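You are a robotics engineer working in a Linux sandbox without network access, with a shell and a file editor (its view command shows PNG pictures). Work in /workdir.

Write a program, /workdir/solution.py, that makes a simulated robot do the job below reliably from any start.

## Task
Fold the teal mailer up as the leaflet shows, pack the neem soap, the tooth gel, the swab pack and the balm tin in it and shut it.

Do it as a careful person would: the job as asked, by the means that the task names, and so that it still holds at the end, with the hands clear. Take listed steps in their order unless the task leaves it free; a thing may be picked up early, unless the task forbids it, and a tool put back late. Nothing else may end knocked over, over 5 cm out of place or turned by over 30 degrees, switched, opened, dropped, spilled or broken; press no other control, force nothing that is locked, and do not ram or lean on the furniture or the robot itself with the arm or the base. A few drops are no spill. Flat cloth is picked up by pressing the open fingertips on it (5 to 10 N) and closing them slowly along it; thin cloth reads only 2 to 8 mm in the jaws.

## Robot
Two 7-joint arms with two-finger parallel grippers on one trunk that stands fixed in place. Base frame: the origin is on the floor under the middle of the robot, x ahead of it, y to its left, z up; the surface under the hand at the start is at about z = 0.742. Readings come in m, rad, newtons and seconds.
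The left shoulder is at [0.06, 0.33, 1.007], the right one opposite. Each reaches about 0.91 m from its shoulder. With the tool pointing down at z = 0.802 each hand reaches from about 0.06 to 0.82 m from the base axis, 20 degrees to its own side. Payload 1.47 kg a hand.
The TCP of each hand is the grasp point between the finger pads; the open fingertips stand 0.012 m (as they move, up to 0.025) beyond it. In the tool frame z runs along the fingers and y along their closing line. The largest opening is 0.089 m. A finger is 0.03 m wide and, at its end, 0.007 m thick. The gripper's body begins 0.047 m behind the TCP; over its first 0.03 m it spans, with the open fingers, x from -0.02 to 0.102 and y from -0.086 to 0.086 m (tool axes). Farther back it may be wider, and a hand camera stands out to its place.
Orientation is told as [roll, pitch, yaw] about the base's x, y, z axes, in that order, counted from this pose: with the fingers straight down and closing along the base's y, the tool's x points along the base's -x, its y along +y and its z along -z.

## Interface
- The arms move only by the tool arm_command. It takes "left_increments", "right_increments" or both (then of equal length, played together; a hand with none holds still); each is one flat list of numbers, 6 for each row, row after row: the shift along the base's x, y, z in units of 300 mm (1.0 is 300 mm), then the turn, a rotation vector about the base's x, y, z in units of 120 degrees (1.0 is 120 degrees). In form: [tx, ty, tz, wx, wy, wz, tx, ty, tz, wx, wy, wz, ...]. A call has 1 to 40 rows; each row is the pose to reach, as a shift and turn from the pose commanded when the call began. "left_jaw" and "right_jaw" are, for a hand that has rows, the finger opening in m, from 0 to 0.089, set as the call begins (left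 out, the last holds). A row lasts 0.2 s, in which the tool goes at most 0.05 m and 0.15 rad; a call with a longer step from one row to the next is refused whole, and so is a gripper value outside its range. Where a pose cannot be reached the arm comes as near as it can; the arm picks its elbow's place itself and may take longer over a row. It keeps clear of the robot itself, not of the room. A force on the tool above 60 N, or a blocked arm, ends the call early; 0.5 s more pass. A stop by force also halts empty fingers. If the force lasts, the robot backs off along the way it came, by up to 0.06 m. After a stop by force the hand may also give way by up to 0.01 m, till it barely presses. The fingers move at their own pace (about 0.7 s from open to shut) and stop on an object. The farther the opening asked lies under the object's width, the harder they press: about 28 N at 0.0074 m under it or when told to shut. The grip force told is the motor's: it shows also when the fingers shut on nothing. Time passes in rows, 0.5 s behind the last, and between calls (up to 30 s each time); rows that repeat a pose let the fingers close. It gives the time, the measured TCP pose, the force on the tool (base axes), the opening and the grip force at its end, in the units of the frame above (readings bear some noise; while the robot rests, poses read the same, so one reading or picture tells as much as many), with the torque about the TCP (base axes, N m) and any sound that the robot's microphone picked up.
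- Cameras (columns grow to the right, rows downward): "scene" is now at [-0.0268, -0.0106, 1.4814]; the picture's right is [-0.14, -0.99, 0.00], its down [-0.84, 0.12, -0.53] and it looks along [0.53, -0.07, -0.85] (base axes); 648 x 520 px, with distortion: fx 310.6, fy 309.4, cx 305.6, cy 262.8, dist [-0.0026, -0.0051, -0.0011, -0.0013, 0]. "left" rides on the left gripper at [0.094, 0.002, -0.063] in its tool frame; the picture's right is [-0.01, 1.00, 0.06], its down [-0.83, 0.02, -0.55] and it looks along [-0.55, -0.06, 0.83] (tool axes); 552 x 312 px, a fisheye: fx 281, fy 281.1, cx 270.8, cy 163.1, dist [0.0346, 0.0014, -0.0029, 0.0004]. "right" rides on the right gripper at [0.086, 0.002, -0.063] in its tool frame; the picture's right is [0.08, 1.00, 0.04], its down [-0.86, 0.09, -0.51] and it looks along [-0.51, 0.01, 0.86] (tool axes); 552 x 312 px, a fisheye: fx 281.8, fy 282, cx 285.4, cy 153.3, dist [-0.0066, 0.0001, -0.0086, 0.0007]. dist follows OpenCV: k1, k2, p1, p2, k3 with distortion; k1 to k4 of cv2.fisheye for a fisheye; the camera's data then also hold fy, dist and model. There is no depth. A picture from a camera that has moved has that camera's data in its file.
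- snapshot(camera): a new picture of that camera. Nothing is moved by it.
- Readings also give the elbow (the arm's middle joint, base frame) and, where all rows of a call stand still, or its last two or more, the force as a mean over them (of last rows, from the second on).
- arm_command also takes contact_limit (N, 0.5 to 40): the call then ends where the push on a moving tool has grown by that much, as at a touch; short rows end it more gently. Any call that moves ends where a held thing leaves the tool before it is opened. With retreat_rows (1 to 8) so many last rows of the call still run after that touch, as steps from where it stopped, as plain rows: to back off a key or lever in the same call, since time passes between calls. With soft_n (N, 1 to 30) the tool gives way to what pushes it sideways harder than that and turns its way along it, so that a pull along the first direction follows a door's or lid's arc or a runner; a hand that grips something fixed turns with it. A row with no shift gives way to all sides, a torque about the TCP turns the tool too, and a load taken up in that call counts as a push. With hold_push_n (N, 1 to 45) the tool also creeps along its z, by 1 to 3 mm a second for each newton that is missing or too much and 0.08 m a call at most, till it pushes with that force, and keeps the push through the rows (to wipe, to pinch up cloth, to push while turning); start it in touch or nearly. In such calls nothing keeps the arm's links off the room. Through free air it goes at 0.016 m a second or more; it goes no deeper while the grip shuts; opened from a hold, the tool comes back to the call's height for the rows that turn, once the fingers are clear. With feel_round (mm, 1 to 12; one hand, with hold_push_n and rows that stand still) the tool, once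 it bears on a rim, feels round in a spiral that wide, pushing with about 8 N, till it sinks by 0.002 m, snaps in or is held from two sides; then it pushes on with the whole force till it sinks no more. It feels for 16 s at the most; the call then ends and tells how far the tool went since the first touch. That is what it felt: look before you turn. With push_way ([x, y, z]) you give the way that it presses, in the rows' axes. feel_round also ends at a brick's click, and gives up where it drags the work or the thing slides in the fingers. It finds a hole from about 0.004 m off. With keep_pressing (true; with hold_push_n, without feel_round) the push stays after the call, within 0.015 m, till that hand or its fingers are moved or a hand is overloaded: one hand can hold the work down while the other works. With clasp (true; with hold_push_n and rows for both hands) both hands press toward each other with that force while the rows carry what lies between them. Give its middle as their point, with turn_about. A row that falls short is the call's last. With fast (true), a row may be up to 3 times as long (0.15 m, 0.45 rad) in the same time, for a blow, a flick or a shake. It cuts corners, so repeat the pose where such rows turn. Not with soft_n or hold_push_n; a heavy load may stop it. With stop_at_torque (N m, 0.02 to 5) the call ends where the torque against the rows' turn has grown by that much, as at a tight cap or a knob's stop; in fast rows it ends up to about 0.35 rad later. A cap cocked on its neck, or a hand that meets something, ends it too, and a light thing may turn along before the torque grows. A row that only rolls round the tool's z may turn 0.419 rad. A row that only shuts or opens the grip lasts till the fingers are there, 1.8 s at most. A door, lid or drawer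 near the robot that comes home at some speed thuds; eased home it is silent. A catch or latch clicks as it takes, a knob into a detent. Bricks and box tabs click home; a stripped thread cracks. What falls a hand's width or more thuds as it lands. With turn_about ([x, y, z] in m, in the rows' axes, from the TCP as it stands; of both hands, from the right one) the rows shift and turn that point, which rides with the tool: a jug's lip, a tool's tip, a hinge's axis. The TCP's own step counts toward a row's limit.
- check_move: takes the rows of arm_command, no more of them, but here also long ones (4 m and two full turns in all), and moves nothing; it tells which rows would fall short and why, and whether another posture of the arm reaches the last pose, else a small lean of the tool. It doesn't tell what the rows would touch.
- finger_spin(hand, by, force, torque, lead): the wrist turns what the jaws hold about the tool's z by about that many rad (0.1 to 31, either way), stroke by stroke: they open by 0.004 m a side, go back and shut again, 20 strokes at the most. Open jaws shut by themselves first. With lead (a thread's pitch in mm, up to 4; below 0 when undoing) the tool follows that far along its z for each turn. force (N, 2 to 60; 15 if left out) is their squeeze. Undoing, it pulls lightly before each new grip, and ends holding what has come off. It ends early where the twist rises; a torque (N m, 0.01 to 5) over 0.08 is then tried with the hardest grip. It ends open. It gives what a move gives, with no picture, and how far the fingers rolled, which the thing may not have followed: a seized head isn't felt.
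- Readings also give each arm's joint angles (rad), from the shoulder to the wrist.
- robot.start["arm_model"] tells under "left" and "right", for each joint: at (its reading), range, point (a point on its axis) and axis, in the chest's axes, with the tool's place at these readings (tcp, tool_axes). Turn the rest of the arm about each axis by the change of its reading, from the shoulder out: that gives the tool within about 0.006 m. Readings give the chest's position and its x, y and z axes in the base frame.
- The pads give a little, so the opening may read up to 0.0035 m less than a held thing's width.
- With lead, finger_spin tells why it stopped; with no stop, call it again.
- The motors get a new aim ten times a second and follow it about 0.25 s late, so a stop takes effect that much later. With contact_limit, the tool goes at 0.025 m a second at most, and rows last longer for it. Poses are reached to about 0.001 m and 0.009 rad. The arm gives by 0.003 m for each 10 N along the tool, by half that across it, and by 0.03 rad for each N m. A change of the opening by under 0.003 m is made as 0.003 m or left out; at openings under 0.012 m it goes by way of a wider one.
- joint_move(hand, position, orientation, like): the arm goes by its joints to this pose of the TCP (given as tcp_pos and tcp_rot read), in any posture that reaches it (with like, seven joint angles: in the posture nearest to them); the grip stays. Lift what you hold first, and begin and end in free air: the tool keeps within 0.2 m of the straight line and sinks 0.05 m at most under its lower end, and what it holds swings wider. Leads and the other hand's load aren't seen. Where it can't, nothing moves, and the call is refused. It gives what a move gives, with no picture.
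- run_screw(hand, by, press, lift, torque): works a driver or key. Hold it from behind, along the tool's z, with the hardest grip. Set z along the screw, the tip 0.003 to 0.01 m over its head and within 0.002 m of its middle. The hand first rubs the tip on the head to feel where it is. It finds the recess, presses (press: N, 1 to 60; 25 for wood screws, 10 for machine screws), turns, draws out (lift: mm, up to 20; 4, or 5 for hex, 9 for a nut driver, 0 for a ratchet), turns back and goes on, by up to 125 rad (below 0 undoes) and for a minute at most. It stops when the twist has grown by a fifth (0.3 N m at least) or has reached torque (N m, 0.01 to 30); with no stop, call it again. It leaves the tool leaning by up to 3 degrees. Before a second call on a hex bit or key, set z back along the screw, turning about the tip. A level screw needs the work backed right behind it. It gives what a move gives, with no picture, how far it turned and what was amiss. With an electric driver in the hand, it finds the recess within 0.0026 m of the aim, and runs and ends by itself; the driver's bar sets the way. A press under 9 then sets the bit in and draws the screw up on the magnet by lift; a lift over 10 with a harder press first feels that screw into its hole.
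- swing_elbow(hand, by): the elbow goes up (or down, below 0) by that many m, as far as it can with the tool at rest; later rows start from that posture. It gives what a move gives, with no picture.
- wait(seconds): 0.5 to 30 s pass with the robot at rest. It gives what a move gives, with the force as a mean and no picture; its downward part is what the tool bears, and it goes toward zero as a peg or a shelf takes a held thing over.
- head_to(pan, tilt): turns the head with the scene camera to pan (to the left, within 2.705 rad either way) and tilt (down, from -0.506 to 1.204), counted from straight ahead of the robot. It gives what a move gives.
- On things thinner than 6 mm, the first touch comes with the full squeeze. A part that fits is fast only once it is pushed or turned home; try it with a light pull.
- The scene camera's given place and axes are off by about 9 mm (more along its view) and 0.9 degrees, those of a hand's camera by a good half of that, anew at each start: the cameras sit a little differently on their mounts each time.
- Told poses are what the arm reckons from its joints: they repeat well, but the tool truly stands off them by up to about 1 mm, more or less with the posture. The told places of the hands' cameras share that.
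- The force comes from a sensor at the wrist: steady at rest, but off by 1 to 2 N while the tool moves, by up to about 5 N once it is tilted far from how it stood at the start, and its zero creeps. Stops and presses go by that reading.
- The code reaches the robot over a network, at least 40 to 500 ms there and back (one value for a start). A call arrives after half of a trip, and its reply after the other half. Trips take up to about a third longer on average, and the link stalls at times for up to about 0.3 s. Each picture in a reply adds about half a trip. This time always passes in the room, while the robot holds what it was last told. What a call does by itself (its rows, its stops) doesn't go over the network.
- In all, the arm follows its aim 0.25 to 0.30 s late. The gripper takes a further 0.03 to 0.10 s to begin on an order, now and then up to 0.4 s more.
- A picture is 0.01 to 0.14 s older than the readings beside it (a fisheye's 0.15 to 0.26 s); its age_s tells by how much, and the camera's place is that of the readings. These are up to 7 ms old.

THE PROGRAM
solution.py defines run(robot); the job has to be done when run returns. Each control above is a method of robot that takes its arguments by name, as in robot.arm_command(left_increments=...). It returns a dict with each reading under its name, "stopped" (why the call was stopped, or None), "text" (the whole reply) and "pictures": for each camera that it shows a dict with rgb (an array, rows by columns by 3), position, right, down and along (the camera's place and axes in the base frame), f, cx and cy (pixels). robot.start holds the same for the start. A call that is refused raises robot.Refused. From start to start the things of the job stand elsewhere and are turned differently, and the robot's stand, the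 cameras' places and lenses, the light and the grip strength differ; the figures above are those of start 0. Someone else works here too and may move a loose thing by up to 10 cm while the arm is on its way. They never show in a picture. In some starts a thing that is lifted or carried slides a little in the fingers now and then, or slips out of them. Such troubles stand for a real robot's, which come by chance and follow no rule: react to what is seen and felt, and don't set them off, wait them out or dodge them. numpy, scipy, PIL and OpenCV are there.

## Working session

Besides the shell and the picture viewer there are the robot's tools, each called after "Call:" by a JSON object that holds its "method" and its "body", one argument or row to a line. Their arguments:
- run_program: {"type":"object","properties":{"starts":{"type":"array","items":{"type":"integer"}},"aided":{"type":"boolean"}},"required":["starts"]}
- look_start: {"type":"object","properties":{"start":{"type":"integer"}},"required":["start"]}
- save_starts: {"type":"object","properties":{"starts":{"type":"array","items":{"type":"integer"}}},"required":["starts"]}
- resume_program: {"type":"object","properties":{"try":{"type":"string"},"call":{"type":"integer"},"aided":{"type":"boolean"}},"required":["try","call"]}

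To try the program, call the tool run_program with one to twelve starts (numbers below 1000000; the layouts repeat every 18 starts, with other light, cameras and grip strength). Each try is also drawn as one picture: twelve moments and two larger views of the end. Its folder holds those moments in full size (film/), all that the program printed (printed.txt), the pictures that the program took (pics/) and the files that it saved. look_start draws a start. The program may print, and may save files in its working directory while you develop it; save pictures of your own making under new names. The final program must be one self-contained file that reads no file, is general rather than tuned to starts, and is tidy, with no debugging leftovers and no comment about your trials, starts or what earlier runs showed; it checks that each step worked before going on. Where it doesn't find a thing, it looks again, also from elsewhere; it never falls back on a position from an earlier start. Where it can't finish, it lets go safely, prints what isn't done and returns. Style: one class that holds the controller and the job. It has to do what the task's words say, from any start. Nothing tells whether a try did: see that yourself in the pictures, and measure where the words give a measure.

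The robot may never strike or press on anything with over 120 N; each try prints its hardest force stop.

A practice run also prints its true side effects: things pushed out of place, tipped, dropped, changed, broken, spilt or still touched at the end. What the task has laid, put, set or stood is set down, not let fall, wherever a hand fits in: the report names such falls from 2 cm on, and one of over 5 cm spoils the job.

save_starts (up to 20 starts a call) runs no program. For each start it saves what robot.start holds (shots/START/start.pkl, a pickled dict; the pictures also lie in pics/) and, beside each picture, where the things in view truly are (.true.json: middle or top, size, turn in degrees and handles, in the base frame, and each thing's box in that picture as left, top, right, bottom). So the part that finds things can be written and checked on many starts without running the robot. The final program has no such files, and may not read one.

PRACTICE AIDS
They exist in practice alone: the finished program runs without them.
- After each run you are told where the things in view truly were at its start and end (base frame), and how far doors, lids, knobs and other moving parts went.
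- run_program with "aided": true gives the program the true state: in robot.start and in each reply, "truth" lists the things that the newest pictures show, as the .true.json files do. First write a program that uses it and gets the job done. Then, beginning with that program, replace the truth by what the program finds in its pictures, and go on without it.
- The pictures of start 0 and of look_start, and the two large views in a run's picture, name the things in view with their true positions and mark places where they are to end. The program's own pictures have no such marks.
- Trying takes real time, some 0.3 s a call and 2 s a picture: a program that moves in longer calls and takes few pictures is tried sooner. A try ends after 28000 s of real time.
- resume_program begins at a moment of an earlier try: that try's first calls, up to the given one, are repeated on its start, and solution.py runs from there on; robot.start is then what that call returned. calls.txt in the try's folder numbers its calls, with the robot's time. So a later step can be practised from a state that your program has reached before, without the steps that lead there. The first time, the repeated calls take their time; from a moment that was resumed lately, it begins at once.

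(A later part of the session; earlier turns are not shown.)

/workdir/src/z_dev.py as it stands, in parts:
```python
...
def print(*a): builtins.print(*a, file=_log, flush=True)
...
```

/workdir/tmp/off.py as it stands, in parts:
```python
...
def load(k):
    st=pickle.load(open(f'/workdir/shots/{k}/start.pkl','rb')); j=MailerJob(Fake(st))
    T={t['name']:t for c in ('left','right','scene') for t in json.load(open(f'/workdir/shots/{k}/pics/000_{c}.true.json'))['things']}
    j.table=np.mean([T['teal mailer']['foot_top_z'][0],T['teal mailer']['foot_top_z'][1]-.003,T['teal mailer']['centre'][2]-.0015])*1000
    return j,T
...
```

```bash
cd /workdir && r=069_start21; n=$(grep "## pack tooth" runs/$r/log.txt | awk '{print $6}'); G=1 ./lx $r $((n-40)) $n 150 | grep -v squeeze | grep -A30 "## pack balm"; r=069_start22; n=$(grep -B3 -m1 LETGO runs/$r/log.txt | head -1 | cut -d' ' -f1);  ./lx $r $((n-24)) $((n+24)) 170 | grep -v "good "; python3 -c "
import pickle,glob; s=pickle.load(open(sorted(glob.glob('runs/069_start22/state*.pkl'))[0],'rb')); print(s['edge'].c, s['table'],s['sag']); s=pickle.load(open(sorted(glob.glob('runs/069_start4/state*.pkl'))[0],'rb')); print(s['edge'].c)"
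```

```text
## pack balm tin call 401 t=805
402 find_goods joint L[-394,-126,235]w0g23 
  locate 404 [471.2   6] 0.8 91 err [ 0.2 -0] -0.2 [90] 
405 look_at joint R[339,50,82]w0g23 
406 look_at R[339,50,94]w88 
  good 407 tooth gel err [21.3 17.6 -0. ] -0.1 t0 size err [2.6 0.6 0. ] share 0.50
408 look_at joint R[266,28,95]w88 
409 look_at R[266,28,95]w88 
  good 410 tooth gel err [ 0.7  0.1 -0. ] -0.1 t0 size err [-1.7 -0.7  0. ] share 0.91
411 look_at joint R[393,93,95]w88 
412 look_at R[393,93,95]w88 
  good 413 tooth gel err [-6.8 -4.6 -0. ] -0.7 t0 size err [2.5 0.6 0. ] share 0.63
414 pick R[343,43,35]w40 
415 pick R[342,43,10]w40 
427 pick R[342,43,38]w26g2 
428 stow R[230,-20,38]w26g2 
  locate 429 [471.2   6] 0.8 91 err [ 0.2 -0] -0.2 [90] 
  good 430 tooth gel err [ 0.3 -1.8 -0] -0.1 t0 size err [1.6 0.3 0. ] share 0.74
431 stow R[-34,-19,74]w26g2 toot[-42,-19,75]y0t0 
432 stow R[-34,-19,36]w26g2 toot[-42,-19,38]y0t0 
433 stow R[-34,-24,36]w26g2 toot[-42,-24,38]y0t0 
434 stow R[-34,-24,12]w26g2 toot[-42,-23,13]y0t0 
435 release R[-34,-24,12]w30 
436 stow R[-34,-24,87]w31 
437 contents R[9,-19,189]w0g23 
438 contents R[9,-9,189]w0g22 
  good 439 neem soap err [0.1 0.8 1. ] 0.2 t0 size err [ 0.8 -0.3  1. ] share 0.95
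  good 439 tooth gel err [-0.4 -1.2 -0. ] -0.1 t0 size err [1.6 0.3 0. ] share 0.82
  good 439 swab pack err [-0.4 -4.9 -0. ] -0.4 t0 size err [ 0.2 -0.1  0. ] share 0.83
  good 439 balm tin err [ 1.4 -2.4 -0. ] 46.3 t0 size err [-0. -0. -1.] share 0.87
440 contents R[230,0,119]w0g22 
116 find_goods joint L[-147,-207,236]w41 
118 slide_to_brink joint R[156,75,93]w59 
119 slide_to_brink joint L[-156,-75,90]w41 
120 slide_to_brink L[-157,-74,14]w0g14 R[156,74,15]w0g16 
121 slide_to_brink L[-157,-74,-0]F[0,0,2]w0g14 R[157,74,-0]F[2,0,3]w0g16 
122 slide_to_brink L[57,-86,0]F[0,0,4]w0g13 R[311,137,-0]F[2,0,4]w0g16 M[180,34,1]y14t0 
123 slide_to_brink L[59,-117,-0]F[1,-1,5]w0g13 R[283,136,-0]F[1,1,3]w0g16 M[166,18,1]y22t0 
124 slide_to_brink L[-156,-75,90]w0g14 R[157,74,89]w0g16 M[0,8,1]y-1t0 
125 slide_to_brink joint R[422,-72,235]w0g16 
126 slide_to_brink joint L[-377,-71,236]w0g14 
  locate 127 [418.5  23] -1.7 98 err [-1.5  0] -0.7 [0] 
129 fold_front joint L[4,10,106]w0g14 
130 fold_front L[5,11,26]w0g13 
131 fold_front L[6,8,6]F[-4,-6,29]w0g13 M[1,4,1]y1t0 
  locate 132 [420.3  21] -1.6 85 err [-1.7 -0] -0.6 [0] 
133 fold_front joint R[49,-125,89]w0g16 
134 fold_front R[20,-123,11]w0g16 
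135 fold_front R[20,-120,-29]w0g16 
136 fold_front L[6,10,6]F[-1,1,24]w0g13 R[18,-31,20]w0g16 M[2,7,1]y2t0 
137 fold_front R[18,-31,20]w0g15 
138 fold_front R[23,-88,35]w0g16 
139 fold_front L[5,10,106]w0g13 R[43,-98,116]w0g16 M[0,3,1]y2t0 
140 fold_front joint R[423,-69,235]w0g15 
141 fold_front joint L[-376,-91,235]w0g13 
  locate 142 [421.   21] -0.3 err [-2.  -0] -0.3 [0, 2, 0, 0] 
LETGO the front wall does not stand ['fold_front:942']
the front wall does not stand; trying again
  locate 143 [421.3  21] -0.4 98 err [-1.7 -0] -0.4 [0] 
145 fold_front joint L[5,10,106]w0g14 
146 fold_front L[5,11,25]w0g13 
147 fold_front L[6,8,6]F[-5,-5,28]w0g13 M[2,4,1]y0t0 
  locate 148 [423.1  20] -0.2 85 err [-1.9  0] -0.2 [0] 
149 fold_front joint R[50,-125,89]w0g16 
150 fold_front R[20,-122,10]w0g16 
151 fold_front R[20,-120,-29]w0g16 
152 fold_front L[5,10,6]F[-1,1,24]w0g13 R[18,-31,20]w0g16 M[1,6,1]y2t0 
153 fold_front R[18,-31,20]w0g16 
154 fold_front R[23,-87,36]w0g16 
155 fold_front L[4,10,106]w0g13 R[43,-98,116]w0g16 M[0,2,1]y2t0 
156 fold_front joint R[420,-81,236]w0g16 
157 fold_front joint L[-379,-84,235]w0g14 
  locate 158 [423.4  19] 1.0 err [-1.6 -0] -1.0 [0, 0, 0, 0] 
LETGO the front wall does not stand ['fold_front:942']
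the front wall does not stand; trying again
  locate 159 [423.3  19] 1.0 98 err [-1.7 -0] -1.0 [0] 
161 slide_to_brink joint R[156,75,90]w0g16 
162 slide_to_brink joint L[-157,75,90]w0g14 
163 slide_to_brink L[-156,74,14]w0g13 R[157,75,15]w0g16 
164 slide_to_brink L[-156,75,-0]F[0,-1,4]w0g13 R[157,75,-0]F[1,0,2]w0g16 
[-9.00e-02  3.49e+02] 735.1417255131587 {1: np.float64(0.00012179242798993073), -1: np.float64(-0.00012179242798993073)}
[-1.00e-01  3.49e+02]
```

```bash
cd /workdir && wc -l src/*.py && cat src/a_head.py src/b_motion.py
```

```text
  140 src/a_head.py
  135 src/b_motion.py
  211 src/c_vision.py
  177 src/d_survey.py
  160 src/e_goods.py
   73 src/f_slide.py
  235 src/g_fold.py
  109 src/h_pack.py
  167 src/i_shut.py
   57 src/y_job.py
  102 src/z_dev.py
    9 src/z_exp.py
 1575 total
"""Fold a flat roll-end mailer, pack four toiletries in it and shut it.

Lengths are in mm, angles in degrees, poses are 4x4 matrices in the base frame.
The mailer's frame lies on the table under the middle of its floor, with u to
the right, v toward the lid and z up.  A hand, or a side of the mailer, is named
by its sign: +1 is right, -1 is left.

A crease keeps only about 0.6 of the angle at which it was held, so each panel
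that has to stand by itself is bent far past upright and held there a while.
"""
from functools import partial

import cv2
import numpy as np
from scipy.spatial.transform import Rotation

RIGHT, LEFT = 1, -1
HANDS = {RIGHT: "right", LEFT: "left"}
U, V, Z = np.eye(3)

# The mailer: board thickness, creases round the floor, height of the walls.
BOARD, SIDE, END, WALL = 3.0, 98.2, 52.4, 49.0
RIM = WALL + BOARD / 2
LID = 102.0
SIDE_MIDDLE, INSIDE_U, INSIDE_V = 94.75, 89.8, 50.9
HUB = 37 * V  # the middle of the smallest circle round the flat blank
DWELL = 25    # rows for which a bent crease is held
TRIES = 5     # for each step of the job

# Its panels: parent, direction in which each lies from its crease, outline when flat.
EAR = [(94.8, 55.5), (141, 56), (144, 60), (144, 84), (120, 98.5), (94.8, 100)]
WING = [(87, 104.5), (95, 105.5), (105, 111), (117, 124), (128.5, 147), (128.5, 183), (87, 197.5)]
FLAP = [(83, 203.2), (83, 225), (79, 238), (71, 245), (60, 247)]
PANELS = {
    "floor": (None, V, [(SIDE, -END), (SIDE, END), (-SIDE, END), (-SIDE, -END)]),
    "front": ("floor", -V, [(94.8, -END), (94.8, -100.8), (-94.8, -100.8), (-94.8, -END)]),
    "back": ("floor", V, [(94.8, END), (94.8, 101.3), (-94.8, 101.3), (-94.8, END)]),
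    "lid": ("back", V, [(87, 101.3), (87, 203.2), (-87, 203.2), (-87, 101.3)]),
    "flap": ("lid", V, FLAP + [(-u, v) for u, v in FLAP[::-1]]),
    **{(name, s): (parent, s * U, [(s * u, v) for u, v in outline])
       for s in HANDS for name, parent, outline in (
           ("front ear", "front", [(u, -v) for u, v in EAR]),
           ("back ear", "back", EAR),
           ("wing", "lid", WING),
           ("outer", "floor", [(SIDE, -54), (147.2, -54), (147.2, 54), (SIDE, 54)]),
           ("top", ("outer", s), [(147.2, -50), (154.1, -50), (154.1, 50), (147.2, 50)]),
           ("inner", ("top", s), [(154.1, -50), (203, -46.5), (203, 46.5), (154.1, 50)]))},
}

# Colours: least and greatest hue, least saturation.  Sizes are nominal and get measured.
TEAL, BEIGE = (145, 200, 0.28), (-20, 100, 0.03)
SOAP, GEL, SWABS, TIN = "neem soap", "tooth gel", "swab pack", "balm tin"
COLOURS = {SOAP: (78, 135, 0.3), GEL: (-20, 20, 0.5), SWABS: (201, 250, 0.2), TIN: (28, 58, 0.6)}
SIZES = {SOAP: (68, 42, 20), GEL: (93, 27, 20), SWABS: (76, 36, 18), TIN: (48, 48, 18)}
# How each is gripped for packing: yaw (of the right hand), lean and shift away from the lid, and depth.
GRIPS = {SWABS: (0, 17, 7, 10), SOAP: (0, 15, 12, 8), TIN: (0, 0, 0, 11), GEL: (-90, 0, 0, 11)}

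# A finger: half its width, its thickness at the tip and 10 mm farther up.
FINGER_HALF, FINGER_TIP, FINGER_SHANK = 15.0, 7.0, 13.3
OPEN, JAW_STEP = 88.5, 3.1  # the widest opening of the jaws and the least change of it
SHOULDERS = {s: np.array([60, -330 * s, 1007]) for s in HANDS}

# The map of the table: x and y of each cell.
CELL = 3
GRID = np.moveaxis(np.mgrid[100:1050:CELL, -700:700:CELL, 0:1], 0, -1)[:, :, 0].astype(float)


def pose(position=(0, 0, 0), turn=(0, 0, 0)):
    """The pose with this position and this rotation vector."""
    matrix = np.eye(4)
    matrix[:3, :3] = cv2.Rodrigues(np.radians(np.array(turn, float)))[0]
    matrix[:3, 3] = position
    return matrix


def about(point, turn):
    """The motion that turns by a rotation vector about a point."""
    return pose(point, turn) @ pose(-np.array(point, float))


def apply(matrix, points):
    return np.asarray(points, float) @ matrix[:3, :3].T + matrix[:3, 3]


def between(start, end):
    """The shift and the rotation vector from one pose to another."""
    turn = Rotation.from_matrix(end[:3, :3] @ start[:3, :3].T)
    return end[:3, 3] - start[:3, 3], np.degrees(turn.as_rotvec())


def heading(matrix):
    """How far a frame is turned from the one whose v points straight ahead."""
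    return np.degrees(np.arctan2(matrix[1, 1], matrix[0, 1]))


def cos_sin(angle):
    return np.array([np.cos(np.radians(angle)), np.sin(np.radians(angle))])


def unit(vectors):
    return vectors / (np.linalg.norm(vectors, axis=-1, keepdims=True) + 1e-12)


def tip_length(opening):
    """How far the fingertips stand beyond the TCP."""
    return np.sqrt(55.0 ** 2 - (opening / 2 - 9.0) ** 2) - 29.9


DOWN = pose(turn=180 * V)


def tool(u, v, z, yaw=0, lean=(0, 0), opening=0, spot=(0, 0, 0)):
    """The TCP pose that puts a spot of the fingers (tool axes, from between the tips) at u, v, z.

    At yaw 0 the jaws close along u and the camera is toward -v; lean tips the wrist toward +u, +v.
    """
    return (pose((u, v, z), (-lean[1], lean[0], 0)) @ pose(turn=(90 + yaw) * Z) @ DOWN
            @ pose(-np.array(spot, float) - tip_length(opening) * Z))


class MailerJob:
    """Drives the robot through the job.  A step that goes wrong raises RuntimeError."""

    def __init__(self, robot):
        self.robot = robot
        self.reading = robot.start
        self.arms = robot.start["arm_model"]
        self.aim = {s: self.measured(s) for s in HANDS}      # where each hand is told to be
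        self.sag = {s: 0.0 for s in HANDS}                   # error of each hand's told height
        self.mounts = {name: np.zeros(6) for name in ("scene", "left", "right")}  # camera errors
        self.table = 742.0                                   # height of the table top
        self.edge = None                                     # its near edge, x as a polynomial of y
        self.box = None                                      # pose of the mailer
        self.angles = {name: 0.0 for name in PANELS}         # its creases
        self.sizes = {name: np.array(size, float) for name, size in SIZES.items()}
        self.overbend = 155                                  # how far the back wall is pressed over
        self.pinch = 21.0                                    # how closely the wings are pinched to the lid
        self.clicks = 0                                      # how many have been heard
        self.carrying = None                                 # the hand that holds a good

    # ------------------------------------------------------------------ motion

    def measured(self, s):
        matrix = pose(1000 * np.array(self.reading[HANDS[s] + "_tcp_pos"]))
        matrix[:3, :3] = Rotation.from_euler("xyz", self.reading[HANDS[s] + "_tcp_rot"]).as_matrix()
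        return matrix @ DOWN

    def opening(self, s):
        return 1000 * self.reading[HANDS[s] + "_gripper_width"]

    def fingertips(self, s):
        return apply(self.measured(s), tip_length(self.opening(s)) * Z) - self.sag[s] * Z

    def at(self, *place, **how):
        """A tool pose given in the mailer's frame."""
        return self.box @ tool(*place, **how)

    def shifted(self, matrix, u=0, v=0, z=0):
        return pose(self.box[:3, :3] @ (u, v, z)) @ matrix

    def call(self, control, **arguments):
        """Run one control of the robot and return why it stopped early, if it did."""
        try:
            self.reading = getattr(self.robot, control)(**arguments)
        except self.robot.Refused as refusal:
            raise RuntimeError(f"a move was refused: {refusal}") from refusal
        self.clicks += self.reading["text"].count("click")
        short = [s for s in HANDS if HANDS[s] + " hand out of reach" in self.reading["text"]]
        for s in HANDS if self.reading["stopped"] else short:
            self.aim[s] = pose(-self.sag[s] * Z) @ self.measured(s)
        if short:
            raise RuntimeError(f"the {HANDS[short[0]]} hand fell short of its aim")
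        return self.reading["stopped"]

    def move(self, paths, jaws=None, step=40, hold=0, touch=None):
        """Take hands along equally long lists of poses, at most step mm a row.

        hold adds rows at rest.  With touch (N) the move ends at a contact and returns True.
        """
        rows, last = [], dict(self.aim)
        for goals in zip(*paths.values()):
            legs = {s: between(last[s], goal) for s, goal in zip(paths, goals)}
            count = int(max(max(np.linalg.norm(shift) / step, np.linalg.norm(turn) / 7.5)
                            for shift, turn in legs.values()) - 1e-6) + 1
            rows += [{s: pose(shift * part) @ about(last[s][:3, 3], turn * part) @ last[s]
                      for s, (shift, turn) in legs.items()} for part in np.arange(1, count + 1) / count]
            last = rows[-1]
        rows += [last] * hold
        options = {HANDS[s] + "_jaw": float(np.clip(width, 0, OPEN)) / 1000 for s, width in (jaws or {}).items()}
        if touch:
            options["contact_limit"] = touch
        while rows:
            batch, before = rows[:40], dict(self.aim)
            for s in batch[0]:
                legs = [between(self.aim[s], row[s]) for row in batch]
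                options[HANDS[s] + "_increments"] = np.ravel([(shift / 300, turn / 120) for shift, turn in legs]).tolist()
            stopped = self.call("arm_command", **options)
            if not stopped:
                self.aim.update(batch[-1])
                rows = rows[40:]
            elif "left the tool" in stopped and not self.carrying:
                # Card that springs off the fingers reads as a lost load: go on from that row.
                rows = [{**before, **row} for row in rows[min(int(stopped.split()[3]), len(batch)) - 1:]]
            elif touch and "left the tool" not in stopped:
                return True
            else:
                raise RuntimeError(stopped)
        return False

    def go(self, s, *path, jaw=None, **how):
        """move() for one hand; without a path it stays where it is."""
        return self.move({s: path or [self.aim[s]]}, None if jaw is None else {s: jaw}, **how)

    def reach(self, s, *path):
        """Go slowly where nothing should be in the way."""
        if self.go(s, *path, step=5, touch=6):
            raise RuntimeError(f"the {HANDS[s]} hand met something on its way")

    def posture(self, s, goal):
        """Joint angles that reach the goal with the elbow straight up, and how far they miss it."""
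        arm = {key: np.array(value) for key, value in self.arms[HANDS[s]].items()}
        chest = np.array(self.reading["chest position"])
        points, axes = 1000 * (arm["point"] + chest), unit(arm["axis"])
        home = pose(1000 * (arm["tcp"] + chest), np.degrees(Rotation.from_matrix(arm["tool_axes"].T).as_rotvec()))
        wrist = apply(goal, -250 * Z) - points[1]
        found = []
        for roll in (-2, 0, 2):
            joints = np.array([s * np.arctan2(wrist[1], wrist[0]), 0, 0, 2.1, 0, 1, roll])
            for _ in range(30):
                chain, lines = np.eye(4), []
                for point, axis, angle in zip(points, axes, np.degrees(joints - arm["at"])):
                    lines.append((apply(chain, point), chain[:3, :3] @ axis))
                    chain = chain @ about(point, axis * angle)
                reached = chain @ home
                shift, turn = between(reached, goal)
                slopes = np.array([[*np.cross(axis, reached[:3, 3] - point) / 1000, *axis] for point, axis in lines]).T
                slopes[:, 2] = 0
                change = slopes.T @ np.linalg.solve(slopes @ slopes.T + 1e-4 * np.eye(6), [*shift / 1000, *np.radians(turn)])
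                joints = np.clip(joints + change / max(1, abs(change).max() / 0.3), *arm["range"].T)
                if abs(change).max() < 1e-3:
                    break
            found.append((joints, np.linalg.norm(shift) + np.linalg.norm(turn)))
        return min(found, key=lambda entry: round(entry[1]) + abs(entry[0][4]) / 10)

    def swing(self, s, goal):
        """Go through free air by the joints, which also unwinds the wrist."""
        shift, turn = between(self.aim[s], goal)
        if np.linalg.norm(shift) + np.linalg.norm(turn) < 1:
            return
        angles = Rotation.from_matrix((goal @ DOWN)[:3, :3]).as_euler("xyz")
        stopped = self.call("joint_move", hand=HANDS[s], position=((goal[:3, 3] + self.sag[s] * Z) / 1000).tolist(),
                            orientation=angles.tolist(), like=self.posture(s, goal)[0].tolist())
        if stopped:
            raise RuntimeError(stopped)
        self.aim[s] = goal

    def stand_back(self, *hands):
        """Take hands up and out of the head camera's view of the table."""
        for s in hands or HANDS:
            self.swing(s, pose((340, -400 * s, self.table + 260), -60 * s * Z) @ DOWN)

    def lookout(self, s):
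        """The pose beside the half-folded mailer in which a hand waits, with its camera on the mailer."""
        return self.at(230 * s, 0, 120, yaw=-90 * s, lean=(70 * s, 0))

    def beside(self, s, matrix):
        """The pose with the fingertips of lookout(), turned like the given one."""
        return pose(apply(self.lookout(s) - matrix, tip_length(0) * Z)) @ matrix

    def come_in(self, s, *path, **how):
        self.swing(s, self.beside(s, path[0]))
        self.go(s, *path, **how)

    def withdraw(self, s, *path):
        self.go(s, *path, self.beside(s, (self.aim[s], *path)[-1]))
```

```bash
cd /workdir && cat src/e_goods.py src/h_pack.py
```

```text
    # ------------------------------------------------------------------ handling goods

    def find_goods(self, names):
        """Rough poses of goods on the table, by the head camera and, for those it misses, the hand cameras."""
        self.stand_back()
        goods = self.spot_goods(self.snap("scene"), names)
        for s, x in ((RIGHT, 420), (LEFT, 420), (RIGHT, 560), (LEFT, 560)):
            if len(goods) < len(names):
                self.swing(s, pose((x, -300 * s, self.table + 280), -25 * s * Z) @ DOWN)
                self.go(s, jaw=OPEN, hold=2)
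                goods = {**self.spot_goods(self.snap(HANDS[s]), names), **goods}
                self.stand_back(s)
        for name in names:
            if name not in goods:
                raise RuntimeError(f"the {name} was not found")
        return goods

    @staticmethod
    def viewpoint(good, yaw, lean, aside=0):
        return good @ pose(turn=yaw * Z) @ tool(aside, -1.5 * lean, 95, lean=(0, -lean), opening=OPEN)

    def reachable(self, s, good, yaw, lean):
        """Whether a hand can both look at a good and grip it in this way."""
        goals = self.viewpoint(good, yaw, lean), good @ pose(turn=yaw * Z) @ tool(0, -lean, 8, lean=(0, -lean))
        return all(miss < 1 and 0.35 < joints[3] < 2.8 and abs(joints[6]) < 2.9
                   for joints, miss in (self.posture(s, goal) for goal in goals))

    def in_mailer(self, good):
        return self.is_tray() and np.all(abs((np.linalg.inv(self.box) @ good)[:2, 3]) < (SIDE, END))

    def room_for_fingers(self, name, goods, yaw):
        """The gap from the open fingers, at this yaw round a good, to the other goods and the mailer's walls."""
        def beyond(place, half):
            return (abs(apply(np.linalg.inv(place) @ goods[name] @ pose(turn=yaw * Z), fingers)[:, :2]) - half).max(axis=1)

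        out = np.abs(cos_sin(yaw) if name != TIN else U[:2]) @ self.sizes[name][:2] / 2
        fingers = [(side * (out + u), v * FINGER_HALF, 0) for side in (1, -1) for u in np.linspace(4, 7 + FINGER_SHANK, 4) for v in (-1, 0, 1)]
        walls = abs(beyond(self.box, (SIDE_MIDDLE, END))).min() - BOARD / 2 if self.is_tray() else np.inf
        return min(15, walls, *(beyond(place, self.sizes[other][:2] / 2).min() for other, place in goods.items() if other != name))

    def look_at(self, s, name, good, yaw, lean):
        """A good's exact pose and size by a hand camera, from another side if it has moved or glares."""
        for aside, enough in zip((0, 70, -70, 0, 70, -70), np.linspace(0.65, 0.45, 6)):
            view = self.viewpoint(good, yaw, lean, aside)
            if self.posture(s, view)[1] > 1:
                continue
            if self.in_mailer(good):  # straight there, and leaning away from the lid
                self.go(s, about(good[:3, 3], 15 * self.box[:3, 0]) @ view)
            else:
                self.swing(s, view)
            self.go(s, jaw=OPEN, hold=2)
            shot = self.snap(HANDS[s])
            seen = self.spot_goods(shot, [name], good[2, 3] - self.table).get(name)
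            if seen is None:
                continue
            turn = 0 if name == TIN else (heading(seen) - heading(good) + 90) % 180 - 90
            seen = pose(seen[:3, 3] - good[:3, 3]) @ good @ pose(turn=turn * Z)
            seen, size, share = self.fit_good(shot, name, seen, (6, 6, 0, 0, 0, 10, 5))
            moved, good = np.linalg.norm(between(good, seen)[0]), seen
            if moved < 15 and share > enough:
                return good, size
        raise RuntimeError(f"the {name} could not be made out")

    def pick(self, s, name, good, grip):
        """Take a good and lift it a little; returns its pose in the hand.

        grip is (yaw, lean toward the camera, shift toward the camera, depth of the fingertips).
        """
        yaw, lean, offset, depth = grip
        good, size = self.look_at(s, name, good, yaw, lean)
        width = size[0] if name == TIN or yaw % 180 == 0 else size[1]
        grasp = good @ pose(turn=yaw * Z) @ tool(0, -offset, size[2] - depth, lean=(0, -lean), opening=width)
        self.go(s, pose(25 * Z) @ grasp, jaw=width + 14)
        self.reach(s, grasp)
        self.sizes[name] = size * (Z + (U + V) * self.squeeze(s, name, width) / width)
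        self.carrying = s
        self.go(s, pose((62 if self.in_mailer(good) else 30) * Z) @ grasp, step=12, hold=1)
        return np.linalg.inv(grasp) @ good

    def grip_force(self, s):
        return self.reading[HANDS[s] + "_grip_force"]

    def squeeze(self, s, name, width):
        """Close the jaws until they hold a good, and return its width.

        Their least step could crush a light carton, so they back off and close a little farther each time.
        """
        soft = name in (SWABS, GEL)
        jaw = min(1.03 * width + 2, OPEN - JAW_STEP)
        while jaw > width - 7:
            self.go(s, jaw=jaw, hold=3)
            if self.opening(s) > jaw + 2 and self.grip_force(s) < 1:
                self.go(s, hold=3)
            if self.grip_force(s) > (1.3 if soft else 8):
                return self.opening(s) + 0.5
            if soft:
                closer = 0.8 if self.grip_force(s) < 0.6 else 0.5
                self.go(s, jaw=jaw + JAW_STEP, hold=1)
            jaw -= closer if soft else JAW_STEP
        raise RuntimeError(f"the jaws did not take the {name}")

    def release(self, s, by):
        if self.carrying == s:
            self.carrying = None
        self.go(s, jaw=self.opening(s) + by, hold=2)

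    def parking_space(self, name, goods):
        """For each cell of GRID, how much room a good lying there leaves to the work and to the other goods."""
        x, y = GRID[..., 0], GRID[..., 1]
        ahead = x - self.bench()[0, 3]
        taken = (abs(y) < 270) | ((y < 0) & (y > -350) & (ahead > 150))
        for box in self.route()[::3]:
            taken |= cv2.dilate(self.footprint(box), np.ones((11, 11))) > 0
        radius = {key: np.linalg.norm(size[:2]) / 2 for key, size in self.sizes.items()}
        room = CELL * cv2.distanceTransform((~taken).astype(np.uint8), cv2.DIST_L2, 5)
        for other, place in goods.items():
            if other != name:
                room = np.minimum(room, np.hypot(x - place[0, 3], y - place[1, 3]) - radius[other] - 20)
        stretch = np.hypot(x - SHOULDERS[LEFT][0], abs(y) - SHOULDERS[LEFT][1])
        return np.min([room - radius[name], stretch - 350, 610 - stretch], axis=0)

    def park(self, name, goods):
        """Put a good aside on the nearest bare spot that is out of the way."""
        good = goods[name]
        s = LEFT if good[1, 3] > 0 else RIGHT
        view = cv2.GaussianBlur(self.from_above(self.snap("scene"), 0), (0, 0), 1)
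        rough = cv2.morphologyEx(view, cv2.MORPH_GRADIENT, np.ones((3, 3))).max(axis=2) > 0.12 * view.max(axis=2)
        way = np.linalg.norm(GRID[..., :2] - good[:2, 3], axis=2)
        bare = CELL * cv2.distanceTransform((~rough | (way < 70)).astype(np.uint8), cv2.DIST_L2, 5) > 60
        inward = GRID[..., 0] - self.edge(GRID[..., 1])
        free = bare & (self.parking_space(name, goods) > 12) & (abs(inward - 200) < 135) & (abs(GRID[..., 1] + 400 * s) < 115)
        if not free.any():
            raise RuntimeError(f"there is no room to put the {name} aside")
        shift = (GRID[free][way[free].argmin()] - good[:3, 3]) * (1, 1, 0)
        yaws = {TIN: range(0, 360, 30), SOAP: (90, 270, 0, 180)}.get(name, (90, 270))
        yaws = sorted(yaws, key=lambda yaw: abs((heading(good) + yaw + 90 * s + 180) % 360 - 180) / 90
                      - self.room_for_fingers(name, goods, yaw))
        grips = ((yaw, lean, 0, 12 - abs(lean) / 8) for lean in (0, 25, -25) for yaw in yaws
                 if self.reachable(s, good, yaw, lean) and self.reachable(s, pose(shift) @ good, yaw, lean))
        grip = next(grips, None)
        if grip is None:
            raise RuntimeError(f"the {name} is out of reach")
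        held = self.pick(s, name, good, grip)
        shift += (good[:3, 3] - (self.aim[s] @ held)[:3, 3]) * (1, 1, 0)
        self.go(s, pose(shift) @ self.aim[s], step=25)
        self.go(s, pose(-30 * Z) @ self.aim[s], step=6)
        self.release(s, 12)
        self.go(s, pose(90 * Z) @ self.aim[s])

    def make_room(self, names):
        """Put aside each good that lies in the way of the work or is hard to get at."""
        for _ in range(3 * len(names)):
            goods = self.find_goods(names)
            cells = {name: tuple(np.round((place[:2, 3] - GRID[0, 0, :2]) / CELL).astype(int)) for name, place in goods.items()}
            awkward = [name for name in names if self.parking_space(name, goods)[cells[name]] < 0]
            if not awkward:
                return goods
            self.park(min(awkward, key=lambda name: self.parking_space(name, {})[cells[name]]), goods)
        raise RuntimeError("the goods could not be put aside")


    # ------------------------------------------------------------------ packing

    def berth(self, name):
        """Where a good's middle is set down, and the last bit of its way there, which ends at the walls."""
        length, width, _ = self.sizes[name]
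        side = INSIDE_U - FINGER_SHANK - length / 2
        return np.array({SWABS: [(side + 2, INSIDE_V + 3 - width / 2, BOARD), (8, 11, 0)],
                         SOAP: [(-side - 1, INSIDE_V - 7 - self.sizes[SWABS][1], BOARD), (-8, 0, 0)],
                         TIN: [(side - 3, 2 - self.sizes[SWABS][1] / 2, BOARD), (4, 0, 0)],
                         GEL: [(length / 2 - 80, FINGER_SHANK - INSIDE_V + width / 2, BOARD), (0, -5, 0)]}[name])

    def check_hold(self, s, name, held):
        """Make sure that the good has neither dropped nor slid in the fingers."""
        expected = self.measured(s) @ held
        seen, _, share = self.fit_good(self.snap(HANDS[s]), name, expected, (3, 3, 3, 5, 5, 2, 0))
        shift, turn = between(expected, seen)
        if self.grip_force(s) < 0.5 or share < 0.3 or np.linalg.norm(shift) > 10 or np.linalg.norm(turn) > 20:
            raise RuntimeError(f"the {name} has slipped")

    def ways_to_take(self, s, name, goods):
        """The poses, all alike by symmetry, in which a good can be gripped for packing; the handiest first."""
        yaw, lean = s * GRIPS[name][0], GRIPS[name][1]
        handiest = -s * (20 if self.in_mailer(goods[name]) else 115)
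        ways = [goods[name] @ pose(turn=turn * Z) for turn in range(0, 360, 30 if name == TIN else 180)
                if self.room_for_fingers(name, goods, turn + yaw) > 3]
        return sorted((way for way in ways if self.reachable(s, way, yaw, lean)),
                      key=lambda way: abs((heading(way) + yaw - handiest + 180) % 360 - 180))

    def stow(self, s, name, good):
        """Carry a good to its berth; the hand ends above the mailer."""
        held = self.pick(s, name, good, (s * GRIPS[name][0], *GRIPS[name][1:]))
        place, last_bit = self.berth(name)

        def bearing(position, turn=0):
            return self.box @ pose(position, turn * Z) @ np.linalg.inv(held)

        way_back, height = [self.aim[s]], (self.aim[s] @ held)[2, 3] - self.table
        try:
            self.go(s, bearing((230 * s, -20, height), -45 * s * (name != GEL)), step=25, hold=2)
            self.locate()
            self.check_hold(s, name, held)
            way_back[:0] = bearing(place - last_bit + 62 * Z), pose(35 * Z) @ self.aim[s]
            self.go(s, *way_back[1::-1], step=20)
            self.reach(s, bearing(place - last_bit + 25 * Z))
            self.go(s, bearing(place + 25 * Z), step=4, hold=1)
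            self.go(s, bearing(place), step=2.5, touch=3)
        except RuntimeError:
            self.go(s, *way_back, step=20)
            raise
        self.release(s, 5)
        self.go(s, pose(75 * Z) @ self.aim[s], step=12)

    def spread(self, s, place, start, end):
        """Push a good along by opening the jaws between it and a wall, which keeps the mailer from sliding."""
        self.go(s, place(85, start), jaw=start, hold=1)
        self.reach(s, place(12, start))
        for opening in end - np.array([8, 0, 10]):
            self.go(s, place(11, opening), jaw=opening, hold=2)
        self.go(s, place(85, end - 10), step=20)

    def push_swabs_aside(self, s):
        """Push the swabs out of the soap's half, but leave room for the lid's wing between them and their wall."""
        # The finger that let the swabs go has shown where that wall is.
        wall = apply(np.linalg.inv(self.box), self.fingertips(s))[0] + self.opening(s) / 2 + FINGER_SHANK
        self.box = self.shifted(self.box, u=wall - INSIDE_U - 3, v=3)
        gap = INSIDE_U + min(78 - self.sizes[SWABS][0], 2)
        self.spread(s, lambda z, opening: self.at(gap / 2 - INSIDE_U, 23, z, lean=(0, -22), opening=opening), gap - 55, gap - 30)

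    def push_soap_back(self, s):
        """The soap was set down short of the back wall, so that the fingers kept clear of the swabs."""
        u, v, _ = self.berth(SOAP)[0] - self.sizes[SOAP] * V / 2
        self.spread(s, lambda z, opening: self.at(u, (v - INSIDE_V + 0.7 * opening) / 2, z, yaw=-90 * s, opening=opening),
                    0, 2 * INSIDE_V - self.sizes[SOAP][1] - 30)

    def contents(self, s):
        """Look into the mailer from above; returns the poses of the goods that lie in it."""
        self.go(s, self.at(10 * s, -20, 190), jaw=0)
        self.go(s, self.at(10 * s, -10, 190, yaw=-90 * s, lean=(15 * s, 0)), hold=3)
        shot, inside = self.snap(HANDS[s]), {}
        self.box = self.fit_mailer([shot], self.box, self.angles)[0]
        for name, good in self.spot_goods(shot, SIZES, BOARD).items():
            good, size, _ = self.fit_good(shot, name, good, (6, 6, 0, 0, 0, 10, 0))
            local = np.linalg.inv(self.box) @ good
            extent = abs(local[:2, 3]) + (size[:2] if name == TIN else abs(local[:2, :3]) @ size) / 2
            if np.all(extent < (INSIDE_U + 6, INSIDE_V + 8)):
                inside[name] = good
        self.withdraw(s)
        return inside

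    def pack(self, name):
        """Put a good in its berth.  One that has slipped into the mailer is taken again if the fingers fit round it."""
        goods = self.find_goods(list(GRIPS)[list(GRIPS).index(name):])
        self.locate()
        s = LEFT if goods[name][1, 3] > self.box[1, 3] else RIGHT
        if self.in_mailer(goods[name]):
            goods.update(self.contents(s))
        ways = self.ways_to_take(s, name, goods)
        if ways:
            self.stow(s, name, ways[0])
            if name == SWABS:
                self.push_swabs_aside(s)
            if name == SOAP:
                self.push_soap_back(s)
        elif not self.in_mailer(goods[name]):
            self.park(name, goods)
            raise RuntimeError(f"the {name} lay awkwardly")
        if name not in self.contents(s) and name not in self.contents(-s):
            raise RuntimeError(f"the {name} is not in the mailer")
```

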